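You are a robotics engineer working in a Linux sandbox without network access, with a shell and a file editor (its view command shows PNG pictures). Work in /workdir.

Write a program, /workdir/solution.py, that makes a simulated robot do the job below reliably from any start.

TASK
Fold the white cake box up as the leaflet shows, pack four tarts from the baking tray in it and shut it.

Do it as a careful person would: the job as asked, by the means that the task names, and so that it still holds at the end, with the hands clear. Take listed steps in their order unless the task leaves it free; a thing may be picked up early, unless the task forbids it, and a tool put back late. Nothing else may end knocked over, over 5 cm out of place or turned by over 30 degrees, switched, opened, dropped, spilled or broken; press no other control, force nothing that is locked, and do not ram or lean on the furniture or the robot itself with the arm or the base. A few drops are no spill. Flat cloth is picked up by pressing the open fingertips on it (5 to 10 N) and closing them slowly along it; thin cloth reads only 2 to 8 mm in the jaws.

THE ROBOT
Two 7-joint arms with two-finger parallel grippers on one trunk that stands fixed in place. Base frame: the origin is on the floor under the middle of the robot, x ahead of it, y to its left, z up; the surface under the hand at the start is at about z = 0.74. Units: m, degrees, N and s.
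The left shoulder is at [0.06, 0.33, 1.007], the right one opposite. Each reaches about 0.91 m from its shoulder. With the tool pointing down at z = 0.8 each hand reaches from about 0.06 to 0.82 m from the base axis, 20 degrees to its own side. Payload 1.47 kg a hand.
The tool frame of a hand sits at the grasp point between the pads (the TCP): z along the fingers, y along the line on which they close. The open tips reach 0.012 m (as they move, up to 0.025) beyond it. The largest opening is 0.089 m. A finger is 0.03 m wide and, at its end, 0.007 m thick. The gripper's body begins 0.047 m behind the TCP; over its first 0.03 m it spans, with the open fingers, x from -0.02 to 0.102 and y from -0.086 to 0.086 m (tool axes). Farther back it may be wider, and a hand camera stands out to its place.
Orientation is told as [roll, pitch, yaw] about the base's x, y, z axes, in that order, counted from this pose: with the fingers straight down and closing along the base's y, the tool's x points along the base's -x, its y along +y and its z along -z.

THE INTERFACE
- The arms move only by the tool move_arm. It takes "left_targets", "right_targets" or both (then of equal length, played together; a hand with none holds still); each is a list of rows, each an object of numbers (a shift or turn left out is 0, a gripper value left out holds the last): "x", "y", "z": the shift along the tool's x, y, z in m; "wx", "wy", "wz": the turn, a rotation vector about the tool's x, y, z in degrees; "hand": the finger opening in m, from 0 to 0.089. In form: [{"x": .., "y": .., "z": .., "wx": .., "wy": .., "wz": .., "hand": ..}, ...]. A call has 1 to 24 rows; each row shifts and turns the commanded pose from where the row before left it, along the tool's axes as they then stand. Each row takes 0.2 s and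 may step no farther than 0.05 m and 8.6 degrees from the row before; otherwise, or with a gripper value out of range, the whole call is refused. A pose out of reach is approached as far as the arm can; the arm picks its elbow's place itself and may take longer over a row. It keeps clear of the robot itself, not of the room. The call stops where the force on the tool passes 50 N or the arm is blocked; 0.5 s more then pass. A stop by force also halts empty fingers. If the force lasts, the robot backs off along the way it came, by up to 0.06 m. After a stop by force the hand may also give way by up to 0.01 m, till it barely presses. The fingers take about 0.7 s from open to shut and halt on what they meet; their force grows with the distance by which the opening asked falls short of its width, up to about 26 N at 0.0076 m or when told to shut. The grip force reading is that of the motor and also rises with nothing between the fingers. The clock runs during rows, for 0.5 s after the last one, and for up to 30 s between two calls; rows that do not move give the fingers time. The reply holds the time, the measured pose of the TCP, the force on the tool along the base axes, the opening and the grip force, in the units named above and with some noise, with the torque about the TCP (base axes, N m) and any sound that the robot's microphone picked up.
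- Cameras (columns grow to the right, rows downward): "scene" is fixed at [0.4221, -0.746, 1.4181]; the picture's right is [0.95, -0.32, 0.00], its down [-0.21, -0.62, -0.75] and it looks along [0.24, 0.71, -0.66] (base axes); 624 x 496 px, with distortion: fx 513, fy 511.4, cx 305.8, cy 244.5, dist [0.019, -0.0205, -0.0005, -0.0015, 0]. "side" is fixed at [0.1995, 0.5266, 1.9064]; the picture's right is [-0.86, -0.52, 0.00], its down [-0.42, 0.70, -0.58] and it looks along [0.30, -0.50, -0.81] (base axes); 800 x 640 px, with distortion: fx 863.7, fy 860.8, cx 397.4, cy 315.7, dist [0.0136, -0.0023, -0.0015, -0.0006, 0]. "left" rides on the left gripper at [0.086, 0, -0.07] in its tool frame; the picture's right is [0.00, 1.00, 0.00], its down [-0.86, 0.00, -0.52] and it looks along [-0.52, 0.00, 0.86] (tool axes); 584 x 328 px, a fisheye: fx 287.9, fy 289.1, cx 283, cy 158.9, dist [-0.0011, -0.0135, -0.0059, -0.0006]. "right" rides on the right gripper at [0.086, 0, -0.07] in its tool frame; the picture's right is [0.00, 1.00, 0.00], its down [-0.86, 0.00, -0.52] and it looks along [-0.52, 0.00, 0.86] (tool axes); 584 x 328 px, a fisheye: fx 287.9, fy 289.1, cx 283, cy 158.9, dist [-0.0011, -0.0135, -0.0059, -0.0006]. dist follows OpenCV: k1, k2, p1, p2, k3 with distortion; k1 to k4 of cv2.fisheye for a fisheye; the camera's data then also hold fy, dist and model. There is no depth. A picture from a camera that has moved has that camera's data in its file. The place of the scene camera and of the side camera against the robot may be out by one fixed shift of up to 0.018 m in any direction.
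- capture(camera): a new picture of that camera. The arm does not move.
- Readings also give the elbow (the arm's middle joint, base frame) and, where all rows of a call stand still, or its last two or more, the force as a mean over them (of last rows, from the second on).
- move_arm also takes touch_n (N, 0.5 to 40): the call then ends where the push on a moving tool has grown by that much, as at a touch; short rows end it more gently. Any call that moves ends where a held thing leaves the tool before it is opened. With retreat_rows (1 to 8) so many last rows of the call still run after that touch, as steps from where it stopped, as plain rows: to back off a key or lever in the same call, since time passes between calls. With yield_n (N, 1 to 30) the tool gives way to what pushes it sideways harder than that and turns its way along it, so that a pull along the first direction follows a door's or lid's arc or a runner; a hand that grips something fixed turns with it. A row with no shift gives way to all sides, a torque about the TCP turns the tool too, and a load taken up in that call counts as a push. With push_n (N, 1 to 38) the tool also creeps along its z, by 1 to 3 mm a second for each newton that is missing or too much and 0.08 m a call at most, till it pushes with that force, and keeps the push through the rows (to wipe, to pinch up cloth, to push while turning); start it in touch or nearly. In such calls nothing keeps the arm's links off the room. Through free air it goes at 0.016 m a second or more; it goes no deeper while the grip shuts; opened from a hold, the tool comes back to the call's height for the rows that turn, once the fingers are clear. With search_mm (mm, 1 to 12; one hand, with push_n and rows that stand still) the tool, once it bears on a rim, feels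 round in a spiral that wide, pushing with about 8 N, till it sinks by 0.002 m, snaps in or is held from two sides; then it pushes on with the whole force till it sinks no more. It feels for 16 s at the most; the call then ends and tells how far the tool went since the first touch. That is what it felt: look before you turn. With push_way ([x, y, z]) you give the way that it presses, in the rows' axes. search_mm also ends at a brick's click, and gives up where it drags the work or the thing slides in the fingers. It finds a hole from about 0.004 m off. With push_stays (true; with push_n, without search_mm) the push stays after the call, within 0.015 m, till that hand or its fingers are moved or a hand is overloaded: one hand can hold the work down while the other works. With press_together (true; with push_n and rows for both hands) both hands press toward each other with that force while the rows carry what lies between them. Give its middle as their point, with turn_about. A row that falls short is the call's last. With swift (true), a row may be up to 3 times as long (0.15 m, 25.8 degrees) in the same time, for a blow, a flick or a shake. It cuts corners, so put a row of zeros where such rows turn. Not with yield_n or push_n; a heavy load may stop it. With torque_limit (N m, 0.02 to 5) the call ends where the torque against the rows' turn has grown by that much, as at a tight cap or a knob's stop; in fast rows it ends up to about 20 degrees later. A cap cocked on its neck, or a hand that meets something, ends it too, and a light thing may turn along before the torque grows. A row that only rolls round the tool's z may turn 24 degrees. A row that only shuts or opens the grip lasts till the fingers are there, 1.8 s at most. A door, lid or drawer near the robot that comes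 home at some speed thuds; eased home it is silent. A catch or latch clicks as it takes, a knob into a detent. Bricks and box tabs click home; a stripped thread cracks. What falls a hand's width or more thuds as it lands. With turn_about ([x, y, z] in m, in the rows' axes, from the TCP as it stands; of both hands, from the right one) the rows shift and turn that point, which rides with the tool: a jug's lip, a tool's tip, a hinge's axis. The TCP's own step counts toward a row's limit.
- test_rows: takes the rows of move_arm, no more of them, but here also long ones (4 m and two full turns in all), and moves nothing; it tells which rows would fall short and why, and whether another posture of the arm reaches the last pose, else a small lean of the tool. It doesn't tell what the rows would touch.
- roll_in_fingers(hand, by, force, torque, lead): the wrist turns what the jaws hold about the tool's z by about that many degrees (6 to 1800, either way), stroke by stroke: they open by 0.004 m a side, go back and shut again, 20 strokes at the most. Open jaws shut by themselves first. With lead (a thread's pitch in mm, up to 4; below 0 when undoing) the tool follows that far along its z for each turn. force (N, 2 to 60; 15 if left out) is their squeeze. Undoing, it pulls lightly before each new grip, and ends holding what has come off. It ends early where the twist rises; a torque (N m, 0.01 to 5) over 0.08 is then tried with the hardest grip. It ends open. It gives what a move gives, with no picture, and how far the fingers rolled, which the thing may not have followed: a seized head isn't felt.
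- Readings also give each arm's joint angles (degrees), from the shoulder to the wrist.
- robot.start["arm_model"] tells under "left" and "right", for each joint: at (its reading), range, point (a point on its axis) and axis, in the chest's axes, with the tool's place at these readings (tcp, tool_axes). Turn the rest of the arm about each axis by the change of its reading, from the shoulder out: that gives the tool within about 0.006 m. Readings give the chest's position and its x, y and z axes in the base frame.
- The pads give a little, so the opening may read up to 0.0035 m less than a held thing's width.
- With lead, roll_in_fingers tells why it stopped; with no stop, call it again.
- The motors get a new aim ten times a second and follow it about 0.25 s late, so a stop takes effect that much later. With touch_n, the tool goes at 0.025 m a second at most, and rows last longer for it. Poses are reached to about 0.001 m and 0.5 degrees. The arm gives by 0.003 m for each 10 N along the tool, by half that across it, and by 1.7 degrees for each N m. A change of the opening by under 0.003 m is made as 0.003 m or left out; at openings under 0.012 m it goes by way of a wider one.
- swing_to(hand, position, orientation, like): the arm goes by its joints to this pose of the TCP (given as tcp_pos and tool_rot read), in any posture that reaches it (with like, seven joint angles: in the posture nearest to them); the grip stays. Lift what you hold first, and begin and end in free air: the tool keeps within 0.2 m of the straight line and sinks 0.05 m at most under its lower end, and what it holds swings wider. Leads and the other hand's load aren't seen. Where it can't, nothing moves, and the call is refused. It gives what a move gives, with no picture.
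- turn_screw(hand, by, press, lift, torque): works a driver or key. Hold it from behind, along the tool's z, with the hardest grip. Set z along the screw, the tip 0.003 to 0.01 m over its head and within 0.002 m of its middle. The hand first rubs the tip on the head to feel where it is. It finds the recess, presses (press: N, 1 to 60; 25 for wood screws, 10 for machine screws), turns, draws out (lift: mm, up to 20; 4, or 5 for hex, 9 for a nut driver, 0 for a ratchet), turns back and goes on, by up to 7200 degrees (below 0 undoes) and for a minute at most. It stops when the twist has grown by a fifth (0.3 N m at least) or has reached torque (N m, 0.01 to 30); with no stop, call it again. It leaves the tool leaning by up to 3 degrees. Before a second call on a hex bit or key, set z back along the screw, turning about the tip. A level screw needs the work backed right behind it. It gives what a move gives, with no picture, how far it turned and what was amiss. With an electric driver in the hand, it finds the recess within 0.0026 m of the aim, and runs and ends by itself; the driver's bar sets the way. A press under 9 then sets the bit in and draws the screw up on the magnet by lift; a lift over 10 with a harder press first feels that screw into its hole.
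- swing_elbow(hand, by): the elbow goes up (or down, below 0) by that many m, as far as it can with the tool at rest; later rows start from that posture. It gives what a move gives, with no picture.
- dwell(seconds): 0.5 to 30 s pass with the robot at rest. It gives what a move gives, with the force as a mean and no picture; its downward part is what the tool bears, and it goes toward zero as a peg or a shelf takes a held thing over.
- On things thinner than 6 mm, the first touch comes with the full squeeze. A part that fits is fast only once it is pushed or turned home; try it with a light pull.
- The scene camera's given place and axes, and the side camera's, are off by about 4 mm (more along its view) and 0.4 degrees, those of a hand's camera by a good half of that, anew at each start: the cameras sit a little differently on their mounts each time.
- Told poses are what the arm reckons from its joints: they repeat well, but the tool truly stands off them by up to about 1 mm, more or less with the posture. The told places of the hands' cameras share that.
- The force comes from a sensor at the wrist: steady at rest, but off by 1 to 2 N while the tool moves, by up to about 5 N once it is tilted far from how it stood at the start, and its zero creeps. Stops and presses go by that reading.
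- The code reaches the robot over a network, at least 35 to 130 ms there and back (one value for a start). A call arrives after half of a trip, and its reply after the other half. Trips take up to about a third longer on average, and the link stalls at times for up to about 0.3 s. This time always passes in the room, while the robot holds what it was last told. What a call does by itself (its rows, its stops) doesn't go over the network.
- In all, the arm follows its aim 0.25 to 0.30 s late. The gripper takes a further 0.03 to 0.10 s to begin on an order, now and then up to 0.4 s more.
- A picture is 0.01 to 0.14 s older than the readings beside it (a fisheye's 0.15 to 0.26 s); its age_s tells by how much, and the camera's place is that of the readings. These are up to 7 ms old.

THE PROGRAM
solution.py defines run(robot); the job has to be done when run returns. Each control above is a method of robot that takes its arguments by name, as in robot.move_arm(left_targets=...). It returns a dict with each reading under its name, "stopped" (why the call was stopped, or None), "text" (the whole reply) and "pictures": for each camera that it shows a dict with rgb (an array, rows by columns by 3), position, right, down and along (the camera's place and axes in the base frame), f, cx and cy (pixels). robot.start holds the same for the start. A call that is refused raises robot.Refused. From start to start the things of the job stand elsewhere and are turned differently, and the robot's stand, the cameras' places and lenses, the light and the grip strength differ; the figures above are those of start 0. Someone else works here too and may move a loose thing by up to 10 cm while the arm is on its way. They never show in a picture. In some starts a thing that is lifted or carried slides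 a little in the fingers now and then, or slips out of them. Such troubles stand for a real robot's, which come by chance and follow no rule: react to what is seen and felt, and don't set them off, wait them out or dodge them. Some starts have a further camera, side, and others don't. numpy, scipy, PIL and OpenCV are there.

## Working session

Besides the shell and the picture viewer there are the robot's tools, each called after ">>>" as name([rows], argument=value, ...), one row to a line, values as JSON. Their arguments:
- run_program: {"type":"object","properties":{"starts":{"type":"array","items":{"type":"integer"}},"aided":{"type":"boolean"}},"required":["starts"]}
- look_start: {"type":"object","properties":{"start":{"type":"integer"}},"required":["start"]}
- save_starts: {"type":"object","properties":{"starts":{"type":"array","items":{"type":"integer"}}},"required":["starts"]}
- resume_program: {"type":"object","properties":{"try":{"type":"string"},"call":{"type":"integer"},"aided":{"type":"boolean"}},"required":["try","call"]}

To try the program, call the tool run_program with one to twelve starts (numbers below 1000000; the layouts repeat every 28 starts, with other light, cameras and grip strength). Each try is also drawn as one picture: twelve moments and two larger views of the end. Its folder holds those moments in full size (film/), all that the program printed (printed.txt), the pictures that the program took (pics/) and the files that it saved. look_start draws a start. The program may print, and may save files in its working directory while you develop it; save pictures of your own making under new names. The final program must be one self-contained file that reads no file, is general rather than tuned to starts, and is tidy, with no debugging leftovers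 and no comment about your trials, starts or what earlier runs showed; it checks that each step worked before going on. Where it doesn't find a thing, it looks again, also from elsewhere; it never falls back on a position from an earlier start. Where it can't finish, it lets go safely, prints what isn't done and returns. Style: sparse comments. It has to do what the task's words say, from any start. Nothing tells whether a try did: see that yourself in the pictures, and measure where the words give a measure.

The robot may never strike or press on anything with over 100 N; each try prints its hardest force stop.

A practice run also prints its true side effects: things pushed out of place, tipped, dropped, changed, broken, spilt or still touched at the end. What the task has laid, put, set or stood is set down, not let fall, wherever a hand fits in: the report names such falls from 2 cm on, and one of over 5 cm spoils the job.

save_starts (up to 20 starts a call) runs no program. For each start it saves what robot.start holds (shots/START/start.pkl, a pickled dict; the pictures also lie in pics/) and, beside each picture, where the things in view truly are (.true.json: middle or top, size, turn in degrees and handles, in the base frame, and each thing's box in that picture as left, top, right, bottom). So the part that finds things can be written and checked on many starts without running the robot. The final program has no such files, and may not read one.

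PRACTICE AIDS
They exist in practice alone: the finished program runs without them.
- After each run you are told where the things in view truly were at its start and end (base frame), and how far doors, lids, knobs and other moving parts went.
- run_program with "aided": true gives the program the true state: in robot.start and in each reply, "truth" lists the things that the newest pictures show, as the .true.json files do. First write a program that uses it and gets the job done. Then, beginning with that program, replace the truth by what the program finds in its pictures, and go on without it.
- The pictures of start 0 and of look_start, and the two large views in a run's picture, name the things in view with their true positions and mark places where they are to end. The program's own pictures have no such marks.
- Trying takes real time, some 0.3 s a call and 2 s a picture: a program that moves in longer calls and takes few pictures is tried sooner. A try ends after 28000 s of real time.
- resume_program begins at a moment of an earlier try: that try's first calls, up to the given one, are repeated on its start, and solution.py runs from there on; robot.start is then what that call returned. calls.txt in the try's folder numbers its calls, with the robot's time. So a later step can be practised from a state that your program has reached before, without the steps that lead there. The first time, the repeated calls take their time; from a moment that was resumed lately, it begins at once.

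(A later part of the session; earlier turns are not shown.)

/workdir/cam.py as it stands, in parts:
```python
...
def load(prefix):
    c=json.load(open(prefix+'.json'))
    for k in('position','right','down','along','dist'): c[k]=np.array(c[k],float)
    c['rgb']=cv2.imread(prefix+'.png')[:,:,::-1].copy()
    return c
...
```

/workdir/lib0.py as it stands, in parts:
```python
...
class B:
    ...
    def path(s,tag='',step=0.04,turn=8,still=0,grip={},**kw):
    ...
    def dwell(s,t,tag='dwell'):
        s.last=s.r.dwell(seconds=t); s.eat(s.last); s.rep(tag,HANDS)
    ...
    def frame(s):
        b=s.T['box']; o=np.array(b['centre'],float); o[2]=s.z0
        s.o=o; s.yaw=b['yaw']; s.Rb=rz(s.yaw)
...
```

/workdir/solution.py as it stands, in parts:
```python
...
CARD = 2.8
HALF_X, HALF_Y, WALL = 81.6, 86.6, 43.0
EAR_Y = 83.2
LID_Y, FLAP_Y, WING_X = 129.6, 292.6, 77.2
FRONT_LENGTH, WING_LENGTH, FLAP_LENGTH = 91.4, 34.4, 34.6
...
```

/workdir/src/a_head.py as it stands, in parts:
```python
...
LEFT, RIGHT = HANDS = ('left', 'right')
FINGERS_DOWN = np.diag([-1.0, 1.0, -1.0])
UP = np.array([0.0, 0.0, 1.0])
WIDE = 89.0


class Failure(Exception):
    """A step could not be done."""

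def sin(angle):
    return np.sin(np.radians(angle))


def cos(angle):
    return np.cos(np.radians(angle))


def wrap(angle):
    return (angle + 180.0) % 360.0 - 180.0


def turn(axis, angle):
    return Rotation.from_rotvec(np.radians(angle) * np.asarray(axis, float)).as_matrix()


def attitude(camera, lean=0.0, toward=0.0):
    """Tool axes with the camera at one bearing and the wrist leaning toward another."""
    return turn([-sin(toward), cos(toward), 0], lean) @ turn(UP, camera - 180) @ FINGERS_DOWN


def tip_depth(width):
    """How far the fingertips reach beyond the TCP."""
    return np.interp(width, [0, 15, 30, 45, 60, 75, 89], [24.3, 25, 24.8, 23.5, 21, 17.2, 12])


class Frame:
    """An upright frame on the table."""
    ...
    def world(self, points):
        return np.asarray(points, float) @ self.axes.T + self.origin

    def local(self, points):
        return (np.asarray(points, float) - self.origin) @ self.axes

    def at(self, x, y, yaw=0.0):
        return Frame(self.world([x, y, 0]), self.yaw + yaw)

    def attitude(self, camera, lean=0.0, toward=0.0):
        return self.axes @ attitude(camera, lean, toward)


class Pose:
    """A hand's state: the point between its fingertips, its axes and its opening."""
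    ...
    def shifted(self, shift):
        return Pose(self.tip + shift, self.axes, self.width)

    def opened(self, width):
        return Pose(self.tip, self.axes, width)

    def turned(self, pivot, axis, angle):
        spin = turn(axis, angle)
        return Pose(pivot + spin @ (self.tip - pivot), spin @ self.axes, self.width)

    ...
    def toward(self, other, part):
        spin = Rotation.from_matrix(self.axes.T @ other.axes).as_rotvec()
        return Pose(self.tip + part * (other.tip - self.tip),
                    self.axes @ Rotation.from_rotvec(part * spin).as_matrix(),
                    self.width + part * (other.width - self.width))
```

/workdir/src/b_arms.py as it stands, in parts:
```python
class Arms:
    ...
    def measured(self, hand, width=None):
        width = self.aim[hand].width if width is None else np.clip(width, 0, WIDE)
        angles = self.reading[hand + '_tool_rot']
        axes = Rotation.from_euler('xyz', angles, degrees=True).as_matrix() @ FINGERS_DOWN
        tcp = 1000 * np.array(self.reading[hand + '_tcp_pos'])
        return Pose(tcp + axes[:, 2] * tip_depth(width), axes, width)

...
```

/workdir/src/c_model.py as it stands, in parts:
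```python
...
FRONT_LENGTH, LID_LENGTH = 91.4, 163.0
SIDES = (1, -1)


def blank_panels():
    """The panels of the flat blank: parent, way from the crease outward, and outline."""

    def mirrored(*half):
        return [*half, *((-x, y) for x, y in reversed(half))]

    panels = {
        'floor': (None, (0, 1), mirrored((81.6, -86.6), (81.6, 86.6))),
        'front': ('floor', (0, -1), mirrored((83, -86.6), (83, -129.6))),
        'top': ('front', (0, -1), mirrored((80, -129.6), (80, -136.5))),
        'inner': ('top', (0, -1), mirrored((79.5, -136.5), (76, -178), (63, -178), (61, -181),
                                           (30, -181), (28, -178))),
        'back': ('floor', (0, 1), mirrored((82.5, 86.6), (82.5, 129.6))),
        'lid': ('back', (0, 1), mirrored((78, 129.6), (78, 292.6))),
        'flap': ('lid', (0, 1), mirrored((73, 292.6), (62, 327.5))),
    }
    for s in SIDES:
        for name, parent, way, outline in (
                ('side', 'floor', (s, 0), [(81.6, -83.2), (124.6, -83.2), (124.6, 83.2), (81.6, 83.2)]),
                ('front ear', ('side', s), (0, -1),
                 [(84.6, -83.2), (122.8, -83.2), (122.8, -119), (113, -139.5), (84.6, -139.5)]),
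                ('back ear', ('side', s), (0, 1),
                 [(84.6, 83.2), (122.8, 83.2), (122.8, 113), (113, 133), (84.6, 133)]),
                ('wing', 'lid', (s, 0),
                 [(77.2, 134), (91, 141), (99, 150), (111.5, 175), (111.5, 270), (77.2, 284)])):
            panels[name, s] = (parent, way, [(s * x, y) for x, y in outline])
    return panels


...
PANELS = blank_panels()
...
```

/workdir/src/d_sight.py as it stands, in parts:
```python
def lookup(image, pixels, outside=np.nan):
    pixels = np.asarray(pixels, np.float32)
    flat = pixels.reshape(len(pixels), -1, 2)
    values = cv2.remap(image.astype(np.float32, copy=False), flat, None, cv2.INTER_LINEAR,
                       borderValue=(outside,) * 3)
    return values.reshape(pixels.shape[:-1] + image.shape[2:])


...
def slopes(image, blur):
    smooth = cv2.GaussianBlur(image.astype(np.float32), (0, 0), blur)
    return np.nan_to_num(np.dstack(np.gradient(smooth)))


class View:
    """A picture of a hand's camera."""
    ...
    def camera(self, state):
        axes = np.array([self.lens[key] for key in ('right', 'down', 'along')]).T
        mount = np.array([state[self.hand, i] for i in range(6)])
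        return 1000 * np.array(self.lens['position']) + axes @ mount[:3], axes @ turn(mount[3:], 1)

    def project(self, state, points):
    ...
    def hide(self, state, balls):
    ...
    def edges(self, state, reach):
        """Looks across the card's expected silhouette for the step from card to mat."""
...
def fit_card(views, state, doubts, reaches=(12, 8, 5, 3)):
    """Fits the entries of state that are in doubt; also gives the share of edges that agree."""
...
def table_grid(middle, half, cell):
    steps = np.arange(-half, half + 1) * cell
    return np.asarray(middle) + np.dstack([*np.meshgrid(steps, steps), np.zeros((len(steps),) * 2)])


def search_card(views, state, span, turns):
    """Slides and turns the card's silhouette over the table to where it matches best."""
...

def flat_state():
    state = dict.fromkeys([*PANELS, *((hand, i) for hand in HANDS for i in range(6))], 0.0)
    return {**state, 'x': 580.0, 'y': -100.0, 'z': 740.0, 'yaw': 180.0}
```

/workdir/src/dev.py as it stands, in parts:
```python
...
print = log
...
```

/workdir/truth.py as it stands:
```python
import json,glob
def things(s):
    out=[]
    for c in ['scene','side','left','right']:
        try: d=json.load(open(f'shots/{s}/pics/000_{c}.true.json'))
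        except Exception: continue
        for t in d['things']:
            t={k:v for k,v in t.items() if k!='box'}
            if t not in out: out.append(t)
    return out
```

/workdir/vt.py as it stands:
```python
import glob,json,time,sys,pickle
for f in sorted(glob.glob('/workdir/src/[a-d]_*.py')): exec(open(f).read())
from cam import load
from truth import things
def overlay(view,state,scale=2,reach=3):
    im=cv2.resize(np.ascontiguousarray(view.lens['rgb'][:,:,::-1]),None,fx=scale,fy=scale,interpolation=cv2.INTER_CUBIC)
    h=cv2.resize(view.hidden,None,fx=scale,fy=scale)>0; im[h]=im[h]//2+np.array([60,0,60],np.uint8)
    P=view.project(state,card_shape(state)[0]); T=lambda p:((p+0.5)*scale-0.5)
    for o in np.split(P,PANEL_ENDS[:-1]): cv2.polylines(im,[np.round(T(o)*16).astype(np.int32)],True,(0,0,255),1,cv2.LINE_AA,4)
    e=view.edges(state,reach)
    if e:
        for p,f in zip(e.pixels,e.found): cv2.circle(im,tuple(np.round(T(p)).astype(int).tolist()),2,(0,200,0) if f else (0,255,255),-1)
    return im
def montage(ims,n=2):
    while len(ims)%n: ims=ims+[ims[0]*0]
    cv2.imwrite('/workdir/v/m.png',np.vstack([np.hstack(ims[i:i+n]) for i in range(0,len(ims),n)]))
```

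View /workdir/v/m.png

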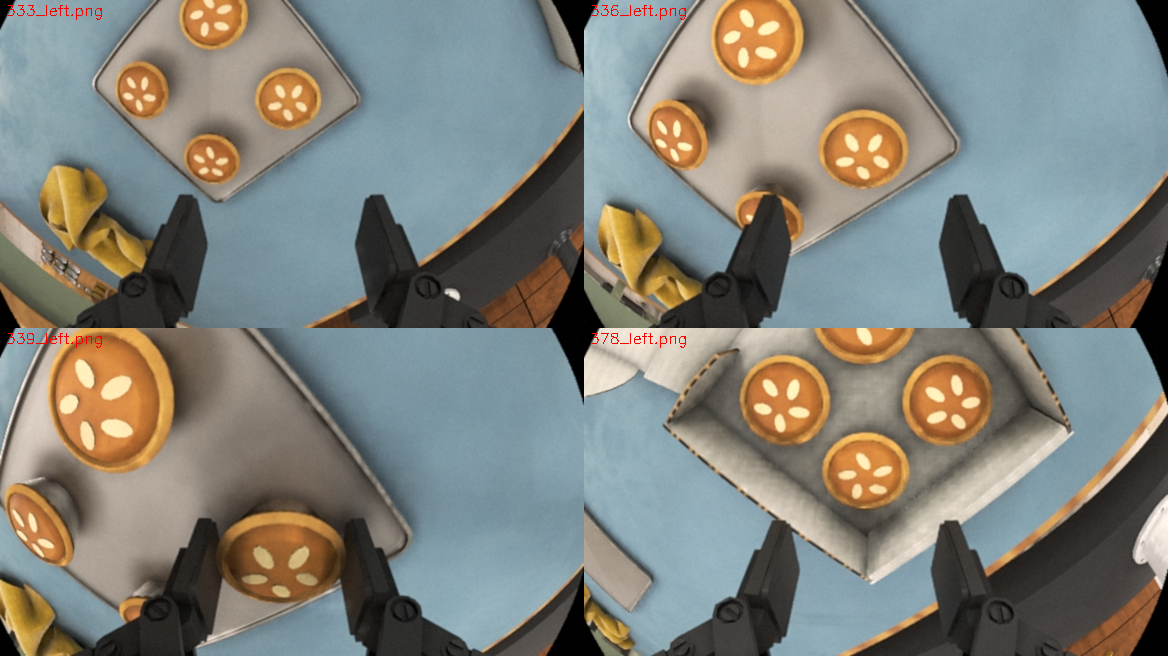

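```bash
cd /workdir; cp src/e_job.py old_job.py
sed -i 's/(111.5, 175), (111.5, 270), (77.2, 284)/(111.8, 175), (111.8, 272), (77.2, 286)/' src/c_model.py
python3 - <<'E'
s=open('src/a_head.py').read()
s=s.replace("WIDE = 89.0\n","""WIDE = 89.0
SHOULDER = {LEFT: np.array([60.0, 330.0, 0.0]), RIGHT: np.array([60.0, -330.0, 0.0])}
LEAST_BEARING = {LEFT: 125.0, RIGHT: -165.0}
FLAT = np.array([1.0, 1.0, 0.0])
""")
s=s.replace("def turn(axis","""def bearing(way):
    return np.degrees(np.arctan2(way[1], way[0]))


def distance(a, b):
    \"\"\"The distance of two points as seen from above.\"\"\"
    return np.hypot(a[0] - b[0], a[1] - b[1])


def turn(axis""")
open('src/a_head.py','w').write(s)
s=open('src/d_sight.py').read()
s=s[:s.index('def flat_state')]+'''def find_tarts(view, state, height):
    """Round orange rims at this height over the table."""
    place, axes = view.camera(state)
    level = state['z'] + height
    grid = table_grid(place + axes[:, 2] * (level - place[2]) / axes[2, 2], 330, 1.0)
    pixels = view.project(state, grid)
    field = slopes(lookup(view.warmth, pixels), 1.2)
    field /= np.linalg.norm(field, axis=2, keepdims=True) + np.float32(0.03)
    inside = np.hypot(*np.mgrid[-32:33, -32:33]) < TART / 2
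    rim = slopes(inside, 1.0)
    score = cv2.matchTemplate(field, rim, cv2.TM_CCORR) / np.linalg.norm(rim, axis=2).sum()
    tarts = []
    while score.max() > 0.36:
        column, row = cv2.minMaxLoc(score)[3]
        cv2.circle(score, (column, row), 30, 0, -1)
        colours = lookup(view.rgb, pixels[row:row + 65, column:column + 65])[inside]
        red, green, blue = np.nanmedian(colours, axis=0) + 20
        if red > 1.45 * blue and red > 1.12 * green:
            tarts.append(grid[row + 32, column + 32] - height * UP)
    return tarts


class Sight:
    """Keeps track of the card's place and folds with the two hand cameras."""

    MOUNTS = {(hand, i): 2.0 if i < 3 else 0.25 for hand in HANDS for i in range(6)}
    AGREEMENT = 0.62

    def __init__(self, arms):
        self.arms = arms
        self.state = dict.fromkeys([*PANELS, *self.MOUNTS, 'yaw'], 0.0)
        self.state.update(x=550.0, y=-100.0, z=740.0)
        self.slack = {}

    def views(self, hands=HANDS):
        views = []
        for hand in hands:
            view = View(hand, self.arms.robot.capture(camera=hand)['pictures'][hand])
            other = self.arms.measured(LEFT if hand == RIGHT else RIGHT)
            view.hide(self.state, [(other.tip + other.axes @ [x, 0, -z], radius) for x, z, radius in (
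                (0, 95, 56), (0, 140, 56), (0, 190, 56), (0, 240, 60), (0, 290, 70))])
            views.append(view)
        return views

    def expect(self, angles, slack=4.0):
        self.state.update(angles)
        self.slack.update(dict.fromkeys(angles, slack))

    def track(self, loose=None, span=0, turns=range(-48, 49, 4)):
        """Updates the state; loose gives ranges for folds, span how far to search if need be."""
        views = self.views()
        state, agreement = self._refine(views, self.state, loose or {})
        if span and agreement < 0.8:
            found = search_card(views, self.state, span, turns)
            state, agreement = max((state, agreement), self._refine(views, found, loose or {}),
                                   key=lambda fit: fit[1])
        if agreement > self.AGREEMENT:
            self.state = state
        note_fit(self, views, state, agreement)
        return agreement > self.AGREEMENT

    def calibrate(self, views):
        """Finds how the cameras sit on the hands from several views of the resting card."""
        doubts = {'x': 10, 'y': 10, 'z': 0.3, 'yaw': 3, **self.MOUNTS}
        state, agreement = fit_card(views, self.state, doubts, (12, 8, 5, 3, 3))
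        if agreement > 0.85:
            self.state = state
        note_fit(self, views, state, agreement)
        return agreement > 0.85

    def _refine(self, views, state, loose):
        def support(guess):
            seen = [view.edges(guess, 3) for view in views]
            return sum(2 * edges.found.sum() - len(edges.found) for edges in seen if edges)

        doubts = {'x': 10, 'y': 10, 'yaw': 3, **self.slack}
        for _ in range(2 if loose else 0):
            for name, (least, most) in loose.items():
                angles = sorted(range(least, most + 1, 3), key=lambda a: abs(a - self.state[name]))
                state = max(({**state, name: angle} for angle in angles), key=support)
            state, _ = fit_card(views, state, doubts, (12, 6))
        return fit_card(views, state, doubts)
'''
open('src/d_sight.py','w').write(s)
s=open('src/c_model.py').read()
s=s.replace("SIDES = (1, -1)\n","SIDES = (1, -1)\nTART, TART_RIM = 53.0, 26.0\n")
open('src/c_model.py','w').write(s)
s=open('vt.py').read()
s+='''
def flat_state(): return Sight(None).state
'''
open('vt.py','w').write(s)
E
cat > /tmp/a.py <<'E'
import sys; sys.path.insert(0,'/workdir')
from vt import *
E=[]
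for s in range(28):
    T=things(s); b=[t for t in T if t['name']=='white cake box'][0]
    tt=[1000*np.array(t['centre']) for t in T if t['name']=='tart']
    st={**flat_state(),'z':1000*b['centre'][2]-1.4}
    out=[]
    for h in HANDS:
        v=View(h,load(f'shots/{s}/pics/000_{h}')); t0=time.time()
        f=find_tarts(v,st,TART_RIM)
        out.append([round(min(distance(p,t) for t in tt)) for p in f])
    print(s,out,{tuple(t['size']) for t in T if t['name']=='tart'},round(time.time()-t0,2))
st={**flat_state(),'z':744}
for n in ('333','336','339'):
  for h in (24,26,28):
    print(n,h,np.round(find_tarts(View('left',load(f'runs/026_start3/pics/{n}_left')),st,h))[...,:2].tolist())
E
python3 /tmp/a.py
```

```text
0 [[8, 5, 9, 8, 256, 190], [6, 6]] {(0.053, 0.052, 0.026)} 0.07
1 [[4, 6, 6, 7, 177, 245], [1, 2]] {(0.053, 0.052, 0.026)} 0.08
2 [[4, 4, 3, 4, 256, 124], []] {(0.053, 0.052, 0.026)} 0.07
3 [[7, 6, 8, 7, 157, 249, 181], [4, 3]] {(0.053, 0.052, 0.026)} 0.07
4 [[4, 4, 7, 264, 248, 131, 184, 149], [2]] {(0.053, 0.052, 0.026)} 0.07
5 [[10, 12, 12, 13, 110, 236, 177], [9]] {(0.053, 0.052, 0.026)} 0.07
6 [[4, 5, 4, 4, 176, 230, 294], [3, 6]] {(0.053, 0.052, 0.026)} 0.08
7 [[5, 6, 6, 5, 188], [9]] {(0.053, 0.052, 0.026)} 0.07
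8 [[3, 4, 4, 4, 307, 172, 227, 296], [5]] {(0.053, 0.052, 0.026)} 0.07
9 [[7, 8, 6, 7, 226, 148, 125, 163], [6]] {(0.053, 0.052, 0.026)} 0.08
10 [[3, 3, 4, 4, 261], [6, 6]] {(0.053, 0.052, 0.026)} 0.08
11 [[5, 7, 7, 9, 175, 271, 203], [5]] {(0.053, 0.052, 0.026)} 0.08
12 [[8, 7, 7, 6, 186, 249], []] {(0.053, 0.052, 0.026)} 0.08
13 [[8, 8, 9, 9], [4, 4]] {(0.053, 0.052, 0.026)} 0.07
14 [[6, 6, 6, 8, 270, 212, 129], []] {(0.053, 0.052, 0.026)} 0.07
15 [[6, 7, 7, 8, 115, 232, 169], []] {(0.053, 0.052, 0.026)} 0.08
16 [[203, 275, 255, 262, 297], []] {(0.053, 0.052, 0.026)} 0.08
17 [[3, 4, 3, 4, 266, 200], []] {(0.053, 0.052, 0.026)} 0.08
18 [[8, 9, 6, 7, 112, 178, 146], []] {(0.053, 0.052, 0.026)} 0.07
19 [[225, 244, 173, 253], []] {(0.053, 0.052, 0.026)} 0.07
20 [[4, 3, 4, 4, 158, 279, 217], [3]] {(0.053, 0.052, 0.026)} 0.08
21 [[4, 3, 5, 4, 219, 152, 132], [6, 8]] {(0.053, 0.052, 0.026)} 0.08
22 [[5, 5, 6, 8, 300, 233], [7, 9]] {(0.053, 0.052, 0.026)} 0.08
23 [[8, 8, 9, 9, 140, 244, 184], [6]] {(0.053, 0.052, 0.026)} 0.08
24 [[8, 8, 9, 9, 209, 324, 344, 259], [2]] {(0.053, 0.052, 0.026)} 0.08
25 [[5, 5, 5, 6, 169, 266, 200], []] {(0.053, 0.052, 0.026)} 0.07
26 [[8, 8, 8, 9, 210, 279, 158], [10, 13]] {(0.053, 0.052, 0.026)} 0.07
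27 [[5, 5, 6, 5, 287, 161, 229], []] {(0.053, 0.052, 0.026)} 0.07
333 24 [[564.0, 241.0], [662.0, 321.0], [573.0, 330.0], [653.0, 233.0], [660.0, 469.0], [697.0, 563.0], [687.0, 489.0]]
333 26 [[563.0, 241.0], [660.0, 321.0], [572.0, 329.0], [659.0, 468.0], [652.0, 233.0], [696.0, 560.0], [686.0, 487.0]]
333 28 [[564.0, 241.0], [660.0, 320.0], [573.0, 328.0], [659.0, 465.0], [652.0, 232.0], [696.0, 557.0], [685.0, 485.0]]
336 24 [[562.0, 241.0], [661.0, 321.0], [651.0, 232.0], [687.0, 481.0]]
336 26 [[563.0, 241.0], [660.0, 320.0], [651.0, 232.0], [686.0, 478.0]]
336 28 [[564.0, 240.0], [660.0, 318.0], [651.0, 231.0]]
339 24 [[659.0, 324.0], [651.0, 235.0], [655.0, 432.0]]
339 26 [[659.0, 320.0], [651.0, 233.0], [655.0, 426.0]]
339 28 [[658.0, 317.0], [650.0, 231.0], [654.0, 420.0]]
```

```bash
cd /workdir; cat > /tmp/a.py <<'E'
import sys; sys.path.insert(0,'/workdir')
import vt
from vt import *
src=open('src/d_sight.py').read(); src=src[src.index('def find_tarts'):src.index('class Sight')]
src=src.replace("        cv2.circle(score","        sc=score.max()\n        cv2.circle(score").replace("grid[row + 32, column + 32] - height * UP","np.r_[grid[row + 32, column + 32],sc,red/blue,red/green]")
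exec(src,vt.__dict__)
for H in (26,28,30):
  good=[];bad=[];ims=[]
  for s in range(28):
    T=things(s); b=[t for t in T if t['name']=='white cake box'][0]
    tt=[1000*np.array(t['centre']) for t in T if t['name']=='tart']
    views=[View(h,load(f'shots/{s}/pics/000_{h}')) for h in HANDS]
    st={**flat_state(),'x':1000*b['centre'][0],'y':1000*b['centre'][1],'z':1000*b['centre'][2]-1.4,'yaw':b['yaw']}
    st,q=fit_card(views,st,{'x':.3,'y':.3,'z':.3,'yaw':.3,**Sight.MOUNTS})
    for v in views[:1]:
        for p in vt.find_tarts(v,st,H):
            t=min(tt,key=lambda t:distance(p,t))
            (good if distance(p,t)<25 else bad).append([*(p[:2]-t[:2]),*p[3:],t[2]-st['z']])
    if s in (16,19,5,22): ims.append(overlay(views[0],st,1))
  print(H,len(good),len(bad)); print(np.percentile(good,[0,5,50,95,100],axis=0).round(2)); print(np.percentile(bad,[50,95,100],axis=0).round(2)[:,2:])
montage(ims)
E
python3 /tmp/a.py
```

```text
26 103 77
[[-8.03 -4.14  0.46  1.71  1.18 16.28]
 [-6.36 -2.08  0.67  1.85  1.24 16.31]
 [-4.45  0.76  0.72  2.05  1.32 16.41]
 [-2.69  3.01  0.77  2.27  1.39 17.39]
 [-1.45  3.27  0.78  2.34  1.44 17.42]]
[[ 0.42  2.33  1.21 16.39]
 [ 0.47  2.71  1.27 17.39]
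 [ 0.49  2.9   1.37 17.42]]
28 103 80
[[-10.24  -4.11   0.46   1.7    1.18  16.28]
 [ -8.24  -1.61   0.67   1.83   1.24  16.31]
 [ -6.1    0.96   0.73   2.06   1.31  16.41]
 [ -3.91   3.14   0.77   2.26   1.39  17.39]
 [ -2.82   4.01   0.78   2.33   1.43  17.42]]
[[ 0.42  2.33  1.21 16.38]
 [ 0.47  2.72  1.27 17.39]
 [ 0.49  2.91  1.37 17.42]]
30 103 83
[[-12.46  -4.1    0.46   1.69   1.18  16.28]
 [-10.53  -1.83   0.67   1.84   1.24  16.31]
 [ -8.08   1.4    0.73   2.05   1.31  16.41]
 [ -5.21   3.72   0.77   2.26   1.39  17.39]
 [ -3.36   5.     0.78   2.34   1.44  17.42]]
[[ 0.42  2.33  1.21 16.37]
 [ 0.47  2.72  1.26 17.39]
 [ 0.5   2.9   1.33 17.42]]
```

View /workdir/v/m.png

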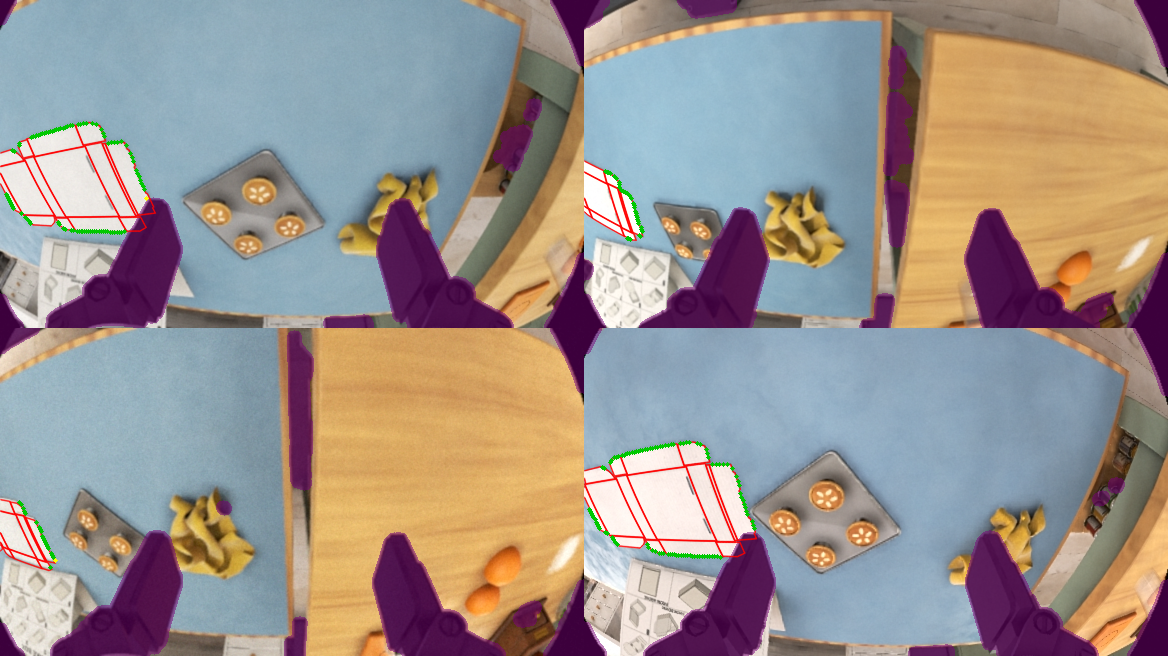

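```bash
cd /workdir; sed -i 's/while score.max() > 0.36/while score.max() > 0.58/' src/d_sight.py; sed -i 's/TART_RIM = 53.0, 26.0/TART_RIM = 53.0, 23.0/' src/c_model.py; python3 - <<'E'
import pickle,numpy as np
for s in range(28):
    r=pickle.load(open(f'shots/{s}/start.pkl','rb'))
    if s<3 or abs(r['left_tcp_pos'][1])>0.25 or abs(r['right_tcp_pos'][1])>0.25 or max(map(abs,[*r['left_tool_rot'],*r['right_tool_rot']]))>3 or min(r['left_tcp_pos'][2],r['right_tcp_pos'][2])<0.97:
        print(s,*[np.round(r[h+k],2).tolist() for h in('left','right') for k in('_tcp_pos','_tool_rot')],np.round(r['left_joint angles']).tolist())
E
grep -h "heard" runs/*/log.txt | head -5; sed -n 1,12p runs/034_start3/calls.txt | cut -c1-200
```

```text
0 [0.43, 0.18, 1.02] [0.0, 0.0, 0.0] [0.44, -0.15, 1.0] [-0.1, 0.1, 0.0] [73.0, -22.0, -44.0, 124.0, -16.0, 73.0, -144.0]
1 [0.43, 0.18, 1.02] [0.0, 0.0, -0.1] [0.37, -0.13, 1.07] [0.2, -0.1, -0.2] [73.0, -23.0, -44.0, 124.0, -17.0, 73.0, -143.0]
2 [0.47, 0.26, 0.99] [0.0, 0.0, 0.0] [0.43, -0.18, 1.01] [0.1, -0.1, 0.2] [92.0, -38.0, -66.0, 123.0, -35.0, 77.0, -140.0]
3 [0.45, 0.3, 1.03] [-0.1, 0.1, 0.1] [0.46, -0.04, 1.02] [0.0, 0.0, 0.0] [91.0, -52.0, -59.0, 121.0, -42.0, 92.0, -136.0]
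4 [0.47, 0.26, 0.97] [0.2, 0.0, -0.1] [0.44, -0.16, 1.06] [0.1, 0.0, -0.2] [91.0, -37.0, -68.0, 126.0, -36.0, 74.0, -141.0]
15 [0.42, 0.19, 1.08] [0.0, 0.0, 0.0] [0.54, -0.29, 0.98] [0.0, 0.0, -0.1] [83.0, -30.0, -47.0, 116.0, -22.0, 85.0, -139.0]
16 [0.33, 0.63, 1.09] [0.0, -0.1, 0.0] [0.44, -0.14, 1.02] [-0.1, 0.0, 0.0] [-41.0, -15.0, -6.0, 113.0, -2.0, 82.0, 134.0]
18 [0.44, 0.29, 1.04] [0.0, 0.0, 0.0] [0.45, -0.11, 1.03] [0.0, 0.0, 0.0] [72.0, -34.0, -52.0, 122.0, -26.0, 82.0, -151.0]
19 [0.34, 0.62, 1.09] [0.2, 0.1, -0.2] [0.48, -0.19, 0.99] [0.0, 0.0, -0.1] [-39.0, -15.0, -6.0, 112.0, -2.0, 82.0, 135.0]
25 [0.42, 0.19, 1.08] [0.0, 0.0, 0.0] [0.58, -0.3, 0.97] [0.2, 0.0, 0.0] [83.0, -29.0, -48.0, 115.0, -21.0, 85.0, -139.0]
26 [0.47, 0.25, 0.99] [0.0, 0.1, 0.1] [0.45, -0.12, 1.0] [0.0, 0.0, 0.0] [92.0, -38.0, -67.0, 122.0, -35.0, 77.0, -140.0]
27 [0.38, 0.26, 1.08] [-0.1, -0.1, 0.0] [0.38, -0.08, 1.07] [0.0, 0.0, 0.1] [80.0, -47.0, -43.0, 122.0, -30.0, 95.0, -135.0]
   ! 10 heard: click, click
1 5.5 s move_arm
2 7.1 s move_arm
3 9.8 s move_arm
4 11.8 s move_arm
5 12.9 s dwell
6 13.0 s capture
7 16.2 s move_arm
8 18.1 s move_arm
9 19.9 s move_arm
10 25.4 s move_arm
11 26.6 s move_arm
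12 27.9 s move_arm
```

```bash
cd /workdir; cat > src/b_arms.py <<'E'
class Arms:
    """Moves the hands through absolute poses and keeps track of where they are aimed."""

    def __init__(self, robot):
        self.robot = robot
        self.reading = robot.dwell(seconds=0.5)
        self.aim = {}
        for hand in HANDS:
            self.aim[hand] = self.measured(hand, self.opening(hand))
        self.unsure = set(HANDS)
        self.clicks = 0

    def measured(self, hand, width=None):
        width = self.aim[hand].width if width is None else np.clip(width, 0, WIDE)
        angles = self.reading[hand + '_tool_rot']
        axes = Rotation.from_euler('xyz', angles, degrees=True).as_matrix() @ FINGERS_DOWN
        tcp = 1000 * np.array(self.reading[hand + '_tcp_pos'])
        return Pose(tcp + axes[:, 2] * tip_depth(width), axes, width)

    def force(self, hand):
        return np.array(self.reading[hand + '_ft_force'])

    def opening(self, hand):
        return 1000 * self.reading[hand + '_grip_width']

    def rest(self, seconds=0.5):
        self.reading = self.robot.dwell(seconds=seconds)

    def unwind(self, hand, tcp):
        """Brings an arm into its elbow-up posture, with the fingers down."""
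        try:
            self.reading = self.robot.swing_to(hand=hand, position=[v / 1000 for v in tcp],
                                               orientation=[0, 0, 0], like=ELBOW_UP)
        except self.robot.Refused:
            return False
        self.aim[hand] = self.measured(hand)
        return True

    def move(self, paths, step=40.0, still=0, way=None, carrying=False, **options):
        """Plays equally long lists of poses; tells whether they were played to the end."""
        poses = {hand: [self.aim[hand]] for hand in paths}
        for goals in zip(*paths.values()):
            legs = {hand: (poses[hand][-1], goal) for hand, goal in zip(paths, goals)}
            count = max(self._row_count(a, b, step) for a, b in legs.values())
            for hand, (a, b) in legs.items():
                poses[hand] += [a.toward(b, (i + 1) / count) for i in range(count)]
        poses = {hand: path[1:] + path[-1:] * still for hand, path in poses.items()}
        while any(poses.values()):
            rows = {}
            for hand, path in poses.items():
                rows[hand + '_targets'] = list(map(self._row, [self.aim[hand]] + path, path[:ROWS]))
                if way is not None:
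                    options['push_way'] = (self.aim[hand].axes.T @ way).tolist()
            self.reading = self.robot.move_arm(**rows, **options)
            text = self.reading['text']
            self.clicks += ''.join(re.findall('heard:.*', text)).count('click')
            cut = bool(self.reading['stopped']) or 'out of reach' in text
            for hand, path in poses.items():
                self.aim[hand] = path[:ROWS][-1]
                if cut or 'push_n' in options:
                    regripped = any('hand' in row for row in rows[hand + '_targets'])
                    self.aim[hand] = self.measured(hand, self.opening(hand) if regripped else None)
                    self.unsure.add(hand)
            if 'passed its limit' in text:
                raise Failure('a hand met something in its way')
            # Card that slides off a pad ends a call just as a lost load does.
            slid = re.search(r'stopped in row (\d+).*left the tool', text)
            if cut and (carrying or not slid):
                return False
            played = max(1, int(slid[1]) - 1) if cut else ROWS
            poses = {hand: path[played:] for hand, path in poses.items()}
        return True

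    def fly(self, paths, step=40.0):
        """A move that ends in free air, where the reading corrects the reckoned aim."""
        self.move(paths, step, still=1)
        for last_try in (False, True):
            for hand in paths:
                trust = 1.0 if hand in self.unsure else 0.4
                self.aim[hand] = self.aim[hand].toward(self.measured(hand), trust)
                self.unsure.discard(hand)
            short = max(np.linalg.norm(self.aim[hand].tip - path[-1].tip) for hand, path in paths.items())
            if short < (12 if last_try else 4):
                return
            if not last_try:
                self.move({hand: path[-1:] for hand, path in paths.items()}, min(step, 20), still=1)
        raise Failure('a place is out of reach')

    def travel(self, goals):
        """Flies to poses, each hand bowing to its own side and turning the way its wrist can."""
        paths = {}
        for hand, goal in goals.items():
            start = self.aim[hand]
            begin, end = ((bearing(p.axes[:, 1]) + 90 - LEAST_BEARING[hand]) % 360 for p in (start, goal))
            unturned = goal.turned(goal.tip, UP, begin - end)
            bow = min(40, 0.4 * distance(start.tip, goal.tip)) * np.sign(SHOULDER[hand]) * [0, 1, 0]
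            paths[hand] = []
            for part in (1 / 3, 2 / 3):
                pose = start.toward(unturned, part).shifted(bow)
                paths[hand].append(pose.turned(pose.tip, UP, part * (end - begin)))
            paths[hand].append(goal)
        self.fly(paths)

    def touch(self, hand, shift, force=3.0):
        return not self.move({hand: [self.aim[hand].shifted(shift)]}, step=2.0, touch_n=force)

    def push(self, hand, force, way, shift=(0, 0, 0), step=2.0, still=0, **options):
        return self.move({hand: [self.aim[hand].shifted(shift)]}, step, still, way,
                         push_n=force, **options)

    @staticmethod
    def _row_count(a, b, step):
        spin = np.degrees(Rotation.from_matrix(a.axes.T @ b.axes).magnitude())
        return int(np.ceil(max(1, np.linalg.norm(b.tip - a.tip) / step - 1e-6, spin / 8,
                               np.linalg.norm(b.tcp - a.tcp) / 42, abs(b.width - a.width) / 22)))

    @staticmethod
    def _row(a, b):
        shift = a.axes.T @ (b.tcp - a.tcp) / 1000
        spin = Rotation.from_matrix(a.axes.T @ b.axes).as_rotvec(degrees=True)
        row = dict(zip(('x', 'y', 'z', 'wx', 'wy', 'wz'), [*shift.tolist(), *spin.tolist()]))
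        if abs(b.width - a.width) > 1e-6:
            row['hand'] = float(np.clip(b.width, 0, WIDE)) / 1000
        return row
E
python3 - <<'E'
s=open('src/a_head.py').read()
s=s.replace("FLAT = np","ELBOW_UP = [70, -20, -40, 120, -15, 70, -145]\nROWS = 24\nFLAT = np")
open('src/a_head.py','w').write(s)
E
cat > src/e_job.py <<'E'
OUTWARD = {LEFT: -90.0, RIGHT: 90.0}
CLEAR = 78.0
BLANK_MIDDLE = np.array([0.0, 62.0, 0.0])
SLOTS = ((33, 35, 0), (-33, 35, 0), (33, -31, 0), (-33, -31, 0))


class Bench:
    """What all steps share: looking, standing by, holding down and moving the card about."""

    def __init__(self, robot):
        self.arms = Arms(robot)
        self.sight = Sight(self.arms)
        self.tarts = []

    @property
    def box(self):
        state = self.sight.state
        return Frame([state['x'], state['y'], state['z']], state['yaw'])

    @property
    def table(self):
        return self.sight.state['z']

    def rise(self, *hands, height=CLEAR):
        lifts = {hand: self.table + height - self.arms.aim[hand].tip[2] for hand in hands}
        paths = {hand: [self.arms.aim[hand].shifted(lift * UP)] for hand, lift in lifts.items() if lift > 3}
        if paths:
            self.arms.fly(paths, 25)

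    def stand(self, height=CLEAR, **goals):
        self.rise(*goals, height=height)
        self.arms.travel(goals)

    def parked(self, hand):
        y = 230 if hand == LEFT else -500
        return Pose([400, y, self.table + 260], attitude(0))

    def over_box(self, y, height, camera):
        return Pose(self.box.world([0, y, height]), self.box.attitude(camera))

    def let_go(self):
        """Frees whatever the fingers hold and lifts the hands off the work."""
        for hand in HANDS:
            pose = self.arms.measured(hand, self.arms.opening(hand))
            self.arms.aim[hand] = pose
            if pose.width > 1.5:
                pose = pose.opened(min(WIDE, pose.width + 20))
            back = max(0, self.table + 170 - pose.tip[2])
            self.arms.unsure.add(hand)
            self.arms.fly({hand: [pose, pose.shifted(-min(back, 90) * pose.axes[:, 2])]}, 15)
        self.rise(*HANDS, height=230)

    def locate(self, loose=None):
        """Finds the card from where the hands are, else from higher up and other sides."""
        if self.sight.track(loose, 130):
            return
        for x, camera in ((480, 180), (520, 0)):
            self.stand(230, left=Pose([x, 90, self.table + 270], attitude(camera)),
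                       right=Pose([x, -280, self.table + 270], attitude(camera)))
            if self.sight.track(loose, 300, range(0, 360, 4)):
                return
        raise Failure('the box is not to be seen')

    def approach(self, stations, height=CLEAR, loose=None):
        """Brings the hands to poses that depend on the box, and follows it if it was moved."""
        for _ in range(4):
            before = self.box
            self.stand(height, **stations())
            self.locate(loose)
            if distance(before.origin, self.box.origin) > 35 or abs(wrap(before.yaw - self.box.yaw)) > 10:
                raise Failure('the box has moved')
            if distance(before.origin, self.box.origin) < 8:
                return

    def holder(self, hand, x, y, z=CLEAR):
        return Pose(self.box.world([x, y, z]), self.box.attitude(OUTWARD[hand], 20, OUTWARD[hand]))

    def hold_down(self, hand, force, against=(0, 0, 0)):
        """Presses the card under the hand on the table and takes the arm's side load off it."""
        arms = self.arms
        aim = arms.aim[hand]
        arms.fly({hand: [aim.shifted(UP * (self.table + 13 - aim.tip[2]))]}, step=20)
        arms.touch(hand, -15 * UP)
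        inward = (SHOULDER[hand] - aim.tip) * FLAT
        arms.push(hand, force, -UP, 0.25 * force * inward / np.linalg.norm(inward), still=3, push_stays=True)
        side = (arms.force(hand) + against) * FLAT
        if np.linalg.norm(side) > 3:
            arms.push(hand, force, -UP, 0.5 * side, still=1, push_stays=True)
        note('hold', self)

    def pinch(self, hand, pose, thickness):
        """Shuts the fingers at a pose and makes sure that they hold card of this thickness."""
        self.arms.fly({hand: [pose]}, 20)
        self.arms.move({hand: [pose.opened(0)]}, still=2)
        note('grip', self)
        if not 0.5 * thickness < self.arms.opening(hand) < thickness + 4:
            raise Failure('the fingers missed the card')
        return pose.opened(0)

    def see_tarts(self):
        return find_tarts(self.sight.views([LEFT])[0], self.sight.state, TART_RIM)

    def survey_tarts(self, wanted):
        """Looks for the tarts outside the box, from further places while some are missing."""
        self.tarts = []
        for x, y, camera in ((560, 180, 180), (620, 330, 200), (620, 40, 200), (480, 120, 0)):
            self.stand(left=Pose([x, y, self.table + 220], attitude(camera), 68))
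            for tart in self.see_tarts():
                if not self.in_box(tart) and all(distance(tart, known) > 35 for known in self.tarts):
                    self.tarts.append(tart)
            if len(self.tarts) >= wanted:
                break

    def in_box(self, point):
        return max(abs(self.box.local(point)[:2])) < HALF_X

    def free_place(self, x, y, middle, room):
        """A place for the box, its front to the left, with its middle that far from the tarts."""
        place = Frame([x, y, self.table], 180)
        while any(distance(place.world(middle), tart) < room for tart in self.tarts) and place.origin[1] > y - 90:
            place = place.at(0, 5)
        return place

    def look_around(self):
        for hand in HANDS:
            aim = self.arms.aim[hand]
            self.arms.fly({hand: [aim.opened(0).shifted(UP * max(0, self.table + 230 - aim.tip[2]))]})
        homes = {RIGHT: (480, -220, self.table + 290), LEFT: (480, 180, self.table + 290)}
        for hand in [hand for hand in homes if not self.arms.unwind(hand, homes[hand])]:
            self.arms.unwind(hand, homes[hand])
        self.sight.slack = {'z': 8.0, **Sight.MOUNTS}
        if not self.sight.track(span=300, turns=range(0, 360, 4)):
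            self.locate()
        self.survey_tarts(4)

    def slide_blank(self, goal):
        """One stroke toward the goal with fingertips pressed on the card; two hands also turn it."""
        arms = self.arms
        middle = self.box.world(BLANK_MIDDLE)
        shift = 1.12 * (goal.world(BLANK_MIDDLE) - middle) * FLAT
        error = wrap(goal.yaw - self.box.yaw)
        if np.linalg.norm(shift) > 60:
            spin, spots = 0.0, {RIGHT: middle}
            self.stand(left=self.parked(LEFT))
        else:
            spin = np.clip(1.12 * error, -56, 56)
            line = turn(UP, -error if abs(error) < 40 else -spin / 2) @ [0, 90, 0]
            spots = {LEFT: middle + line, RIGHT: middle - line}

        def pose(hand, spot):
            axes = attitude(-OUTWARD[hand], 15, -OUTWARD[hand])
            return Pose(spot - 15 * axes[:, 0], axes)

        self.stand(**{hand: pose(hand, spot + CLEAR * UP) for hand, spot in spots.items()})
        self.locate()
        if distance(middle, self.box.world(BLANK_MIDDLE)) > 12:
            return
        arms.fly({hand: [pose(hand, spot + 16 * UP)] for hand, spot in spots.items()}, 20)
        for hand in spots:
            if not arms.touch(hand, -30 * UP):
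                raise Failure('the table is not where it looks to be')
        corners = [arms.aim[hand].tip + 15 * arms.aim[hand].axes[:, 0] for hand in spots]
        self.sight.expect({'z': np.mean(corners, axis=0)[2] - CARD}, 0.2)
        note('touch', self, self.table)
        arms.move({hand: [arms.aim[hand]] for hand in spots}, still=4, way=-UP, push_n=9)
        parts = np.linspace(0, 1, 2 + int(abs(spin) / 10))[1:]
        arms.move({hand: [arms.aim[hand].shifted(p * shift + turn(UP, p * spin) @ (spot - middle) + middle - spot)
                          for p in parts] for hand, spot in spots.items()}, 8, way=-UP, push_n=9)
        note('slid', self, shift.round(), round(spin))
        self.rise(*spots, height=130)
        yaw = self.box.yaw + spin / 1.12
        x, y, _ = middle + shift / 1.12 - turn(UP, yaw) @ BLANK_MIDDLE
        self.sight.state.update(x=x, y=y, yaw=yaw)
        self.locate()

    def place_blank(self, leeway=1.0):
        """Slides the card to where both hands reach all of it."""
        for _ in range(12):
            goal = self.free_place(492, -180, BLANK_MIDDLE, 345)
            if distance(goal.origin, self.box.origin) < 12 * leeway and abs(wrap(goal.yaw - self.box.yaw)) < 3 * leeway:
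                return
            self.slide_blank(goal)
        raise Failure('the blank does not slide')

    def calibrate(self):
        self.place_blank()
        views = []
        for height, left, right in ((150, (-70, 180), (190, 180)), (110, (-90, -90), (150, 90))):
            self.stand(left=self.over_box(left[0], height, left[1]),
                       right=self.over_box(right[0], height, right[1]))
            views += self.sight.views()
        if not self.sight.calibrate(views):
            raise Failure('the views of the blank disagree')
        self.sight.slack = {}
E
cat > src/f_fold.py <<'E'
class Folder(Bench):
    """The folds of the leaflet."""

    def check_fold(self, name, expected, least, most=110):
        self.sight.expect({name: expected})
        self.locate({name: (0, most)})
        if self.sight.state[name] < least:
            raise Failure('the fold did not take')

    def lift_edge(self, hand, crease, length, camera, force, goal):
        """Lifts a flat panel by pressing a pad against its edge; crease's x points at the edge."""
        arms, width = self.arms, 80.0
        axes = crease.attitude(camera - crease.yaw + self.box.yaw, 3.3)
        above = Pose(crease.world([length + 6 - width / 2, 0, 9]), axes, width)
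        arms.fly({hand: [above.shifted(UP * (arms.aim[hand].tip[2] - above.tip[2])), above]}, 25)
        arms.touch(hand, -15 * UP)
        note('table', self)
        low = arms.aim[hand].tip[2]
        arms.push(hand, force, -crease.axes[:, 0], -0.7 * UP, still=7)
        note('edge', self)
        angle = 0.0
        for _ in range(10):
            sweep = 10 if angle < 5 else min(16, goal + 3 - angle)
            middle = angle + sweep / 2
            along = crease.axes @ [-sin(middle), 0, cos(middle)] * np.radians(sweep) * length
            inward = crease.axes @ [-cos(middle), 0, -sin(middle)]
            if not arms.push(hand, force, inward, along, length / 22, carrying=True):
                arms.push(hand, force, inward, still=5)
            note('lift', self)
            angle = np.degrees(np.arcsin(np.clip((arms.aim[hand].tip[2] - low) / length, 0, 1)))
            if -arms.force(hand) @ inward < 0.3 * force or angle > goal:
                break

    def fold_side(self, side):
        arms, name = self.arms, ('side', side)

        def crease():
            return self.box.at(side * HALF_X, 22, 90 - 90 * side)

        def pose(out, z):
            return Pose(crease().world([out, 0, z]), self.box.attitude(90, 10, 90 - 90 * side))

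        self.place_blank(3)
        self.approach(lambda: {LEFT: self.holder(LEFT, -45 * side, 0), RIGHT: pose(20, CLEAR)},
                      loose={name: (0, 90)} if name in self.sight.slack else None)
        self.hold_down(LEFT, 32, 4 * crease().axes[:, 0])
        self.sight.track()
        if self.sight.state[name] < 14:
            self.lift_edge(RIGHT, crease(), WALL, 90, 13, 45)
            arms.fly({RIGHT: [arms.aim[RIGHT].shifted(crease().axes @ [30, 0, 0])]}, 8)
            arms.fly({RIGHT: [arms.aim[RIGHT].shifted(35 * UP), pose(50, CLEAR)]}, 25)
            self.sight.expect({name: 22})
            if self.sight.track({name: (0, 45)}) and self.sight.state[name] < 8:
                raise Failure('the edge slipped off the finger')
        arms.fly({RIGHT: [pose(60, 50), pose(58, 3)]}, 20)
        arms.move({RIGHT: [pose(*p) for p in ((50, 3), (40, 18), (25, 26), (-5, 26), (-19, 25))]}, 6)
        arms.push(RIGHT, 8, -UP, still=5)
        note('over', self)
        arms.fly({RIGHT: [pose(0, 34), pose(25, 40), pose(45, CLEAR)]}, 12)
        self.rise(LEFT)
        self.check_fold(name, 72, 58)

    def fold_ears(self, end):
        arms = self.arms
        folder, holder = (LEFT, RIGHT) if end < 0 else (RIGHT, LEFT)
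        names = [('front ear' if end < 0 else 'back ear', side) for side in SIDES]
        sweep = [(4, 38, 14), (27, 28, 12), (35, 5, 9)]
        sweep += [(28, -18, 7)] if end < 0 else [(30, -25, 7), (17, -38, 7)]

        def pose(side, inward, outward, z):
            return Pose(self.box.world([side * (HALF_X - inward), end * (EAR_Y + outward), z]),
                        self.box.attitude(OUTWARD[folder]))

        self.place_blank(3)
        self.approach(lambda: {holder: self.holder(holder, 0, -50 * end), folder: pose(1, -34, 38, CLEAR)})
        self.hold_down(holder, 15)
        for side in SIDES:
            arms.fly({folder: [pose(side, -34, 38, CLEAR), pose(side, -34, 38, 14)]}, 30)
            arms.move({folder: [pose(side, *p) for p in sweep]}, 8)
            note('ear', self)
            arms.fly({folder: [pose(side, *p) for p in (*sweep[:1:-1], (36, 38, 20), (36, 38, CLEAR))]}, 15)
        self.rise(holder)
        self.sight.expect(dict.fromkeys(names, 85), 6)
        self.locate(dict.fromkeys(names, (0, 96)))
        if min(self.sight.state[name] for name in names) < 50:
            raise Failure('an ear did not fold')

    def front_finger(self, out, z, lean=0.0, width=0.0):
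        """The left hand at the front crease, told by the inner tip of its outer finger."""
        middle = [0, -HALF_Y - out + width / 2 * cos(lean), z + width / 2 * sin(lean)]
        return Pose(self.box.world(middle), self.box.attitude(180, lean, -90), width)

    def raise_front(self):
        arms, finger = self.arms, self.front_finger
        self.place_blank(3)
        self.approach(lambda: {LEFT: finger(100, CLEAR, 0, 80), RIGHT: self.holder(RIGHT, 0, 35)},
                      loose={'front': (0, 60)} if 'front' in self.sight.slack else None)
        self.hold_down(RIGHT, 24)
        self.sight.track()
        self.sight.expect({'front': self.sight.state['front']})
        if self.sight.state['front'] < 6:
            self.lift_edge(LEFT, self.box.at(0, -HALF_Y, -90), FRONT_LENGTH, 180, 7, 30)
        arms.fly({LEFT: [finger(105, 40, 8, 80), finger(97, 2.3, 12, 80)]}, 12)
        note('rest', self)
        arms.push(LEFT, 4, self.box.axes[:, 1], still=6)
        note('edge', self)
        path = ((86, 22, 22), (77, 42, 30), (62, 57, 30), (45, 63, 30), (25, 62, 30), (10, 59, 30), (-1, 56, 30))
        arms.move({LEFT: [finger(*p, 80) for p in path]}, 5)
        note('up', self)
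        arms.fly({LEFT: [finger(75, 60, 30, 80), finger(85, 100, 20, 80)]}, 12)
        self.rise(RIGHT)
        self.check_fold('front', 44, 30, 75)

    def square_sides(self):
        """Stands the sides upright by pressing their back ears down, which also pins the box."""

        def pose(x, z, roll):
            return Pose(self.box.world([x, 88, z]), self.box.attitude(90, roll, 0), WIDE)

        self.arms.fly({RIGHT: [pose(8, CLEAR, 9), pose(8, 62, 9)]})
        self.arms.move({RIGHT: [pose(*p) for p in ((8, 48, 9), (-5, 47, 9), (-5, 41, 0), (0, 41, 0))]}, 4)
        self.arms.push(RIGHT, 8, -UP, still=4, push_stays=True)
        note('pin', self)
        self.sight.expect({('side', side): 90 for side in SIDES})

    def roll_front(self):
        """Rolls the front wall over the ears and squeezes it together."""
        arms, finger = self.arms, self.front_finger
        self.square_sides()
        self.sight.track()
        arms.fly({LEFT: [finger(104, 80, 20), finger(98, 42, 20)]}, 25)
        path = ((84, 46, 20), (62, 64, 20), (35, 79, 15), (8, 85, 5), (-12, 78), (-26, 63), (-40, 46),
                (-40, 30), (-31, 18))
        for i in (0, 3, 6):
            arms.move({LEFT: [finger(*p) for p in path[i:i + 3]]}, 6)
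            note('roll', self)
        arms.move({LEFT: [finger(-40, 20), finger(-60, 50)]}, 6)
        arms.fly({LEFT: [finger(-60, 115), finger(70, 105, 25, 66)]}, 25)
        note('off', self)
        self.sight.expect({'front': 48, 'top': 42, 'inner': 30}, 12)
        self.sight.track()
        arms.fly({LEFT: [finger(75, 70, 42, 66), finger(42, 29, 42, 66)]}, 25)
        path = ((15, 34, 42, 66), (1.4, 36, 42, 66), (1.4, 36, 42, 38), (1.4, 36, 20, 37), (1.4, 33, 0, 37),
                (1.4, 19, 0, 32), (3, 9, -5, 25), (3, 10, -5, 20), (1.4, 10, 0, 16), (1.4, 10, 5, 12),
                (1.4, 10, 8, 8))
        for p in path:
            arms.move({LEFT: [finger(*p)]}, 5, still=1)
            note('pinch', self)
        arms.move({LEFT: [finger(-4, 8)]}, still=4)
        note('shut', self)
        thickness = arms.opening(LEFT)
        arms.move({LEFT: [finger(11, 8, 0, 30)]}, still=1)
        self.rise(LEFT)
        if not 7 < thickness < 14:
            raise Failure('the front wall did not roll over')
        self.sight.expect({'front': 89.5, 'top': 86, 'inner': 93}, 1)
        self.sight.expect({(name, side): 89.2 for name in ('side', 'front ear') for side in SIDES}, 1)

    def lock_front(self):
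        arms, finger = self.arms, self.front_finger
        self.approach(lambda: {LEFT: finger(100, 105, 20), RIGHT: self.over_box(88, CLEAR, 90).opened(WIDE)},
                      loose={'front': (20, 92)})
        if self.sight.state['front'] < 80:
            arms.clicks = 0
            self.roll_front()
        for force in (20, 28):
            arms.fly({LEFT: [finger(-4, CLEAR), finger(-4, 52)]}, 20)
            arms.touch(LEFT, -12 * UP)
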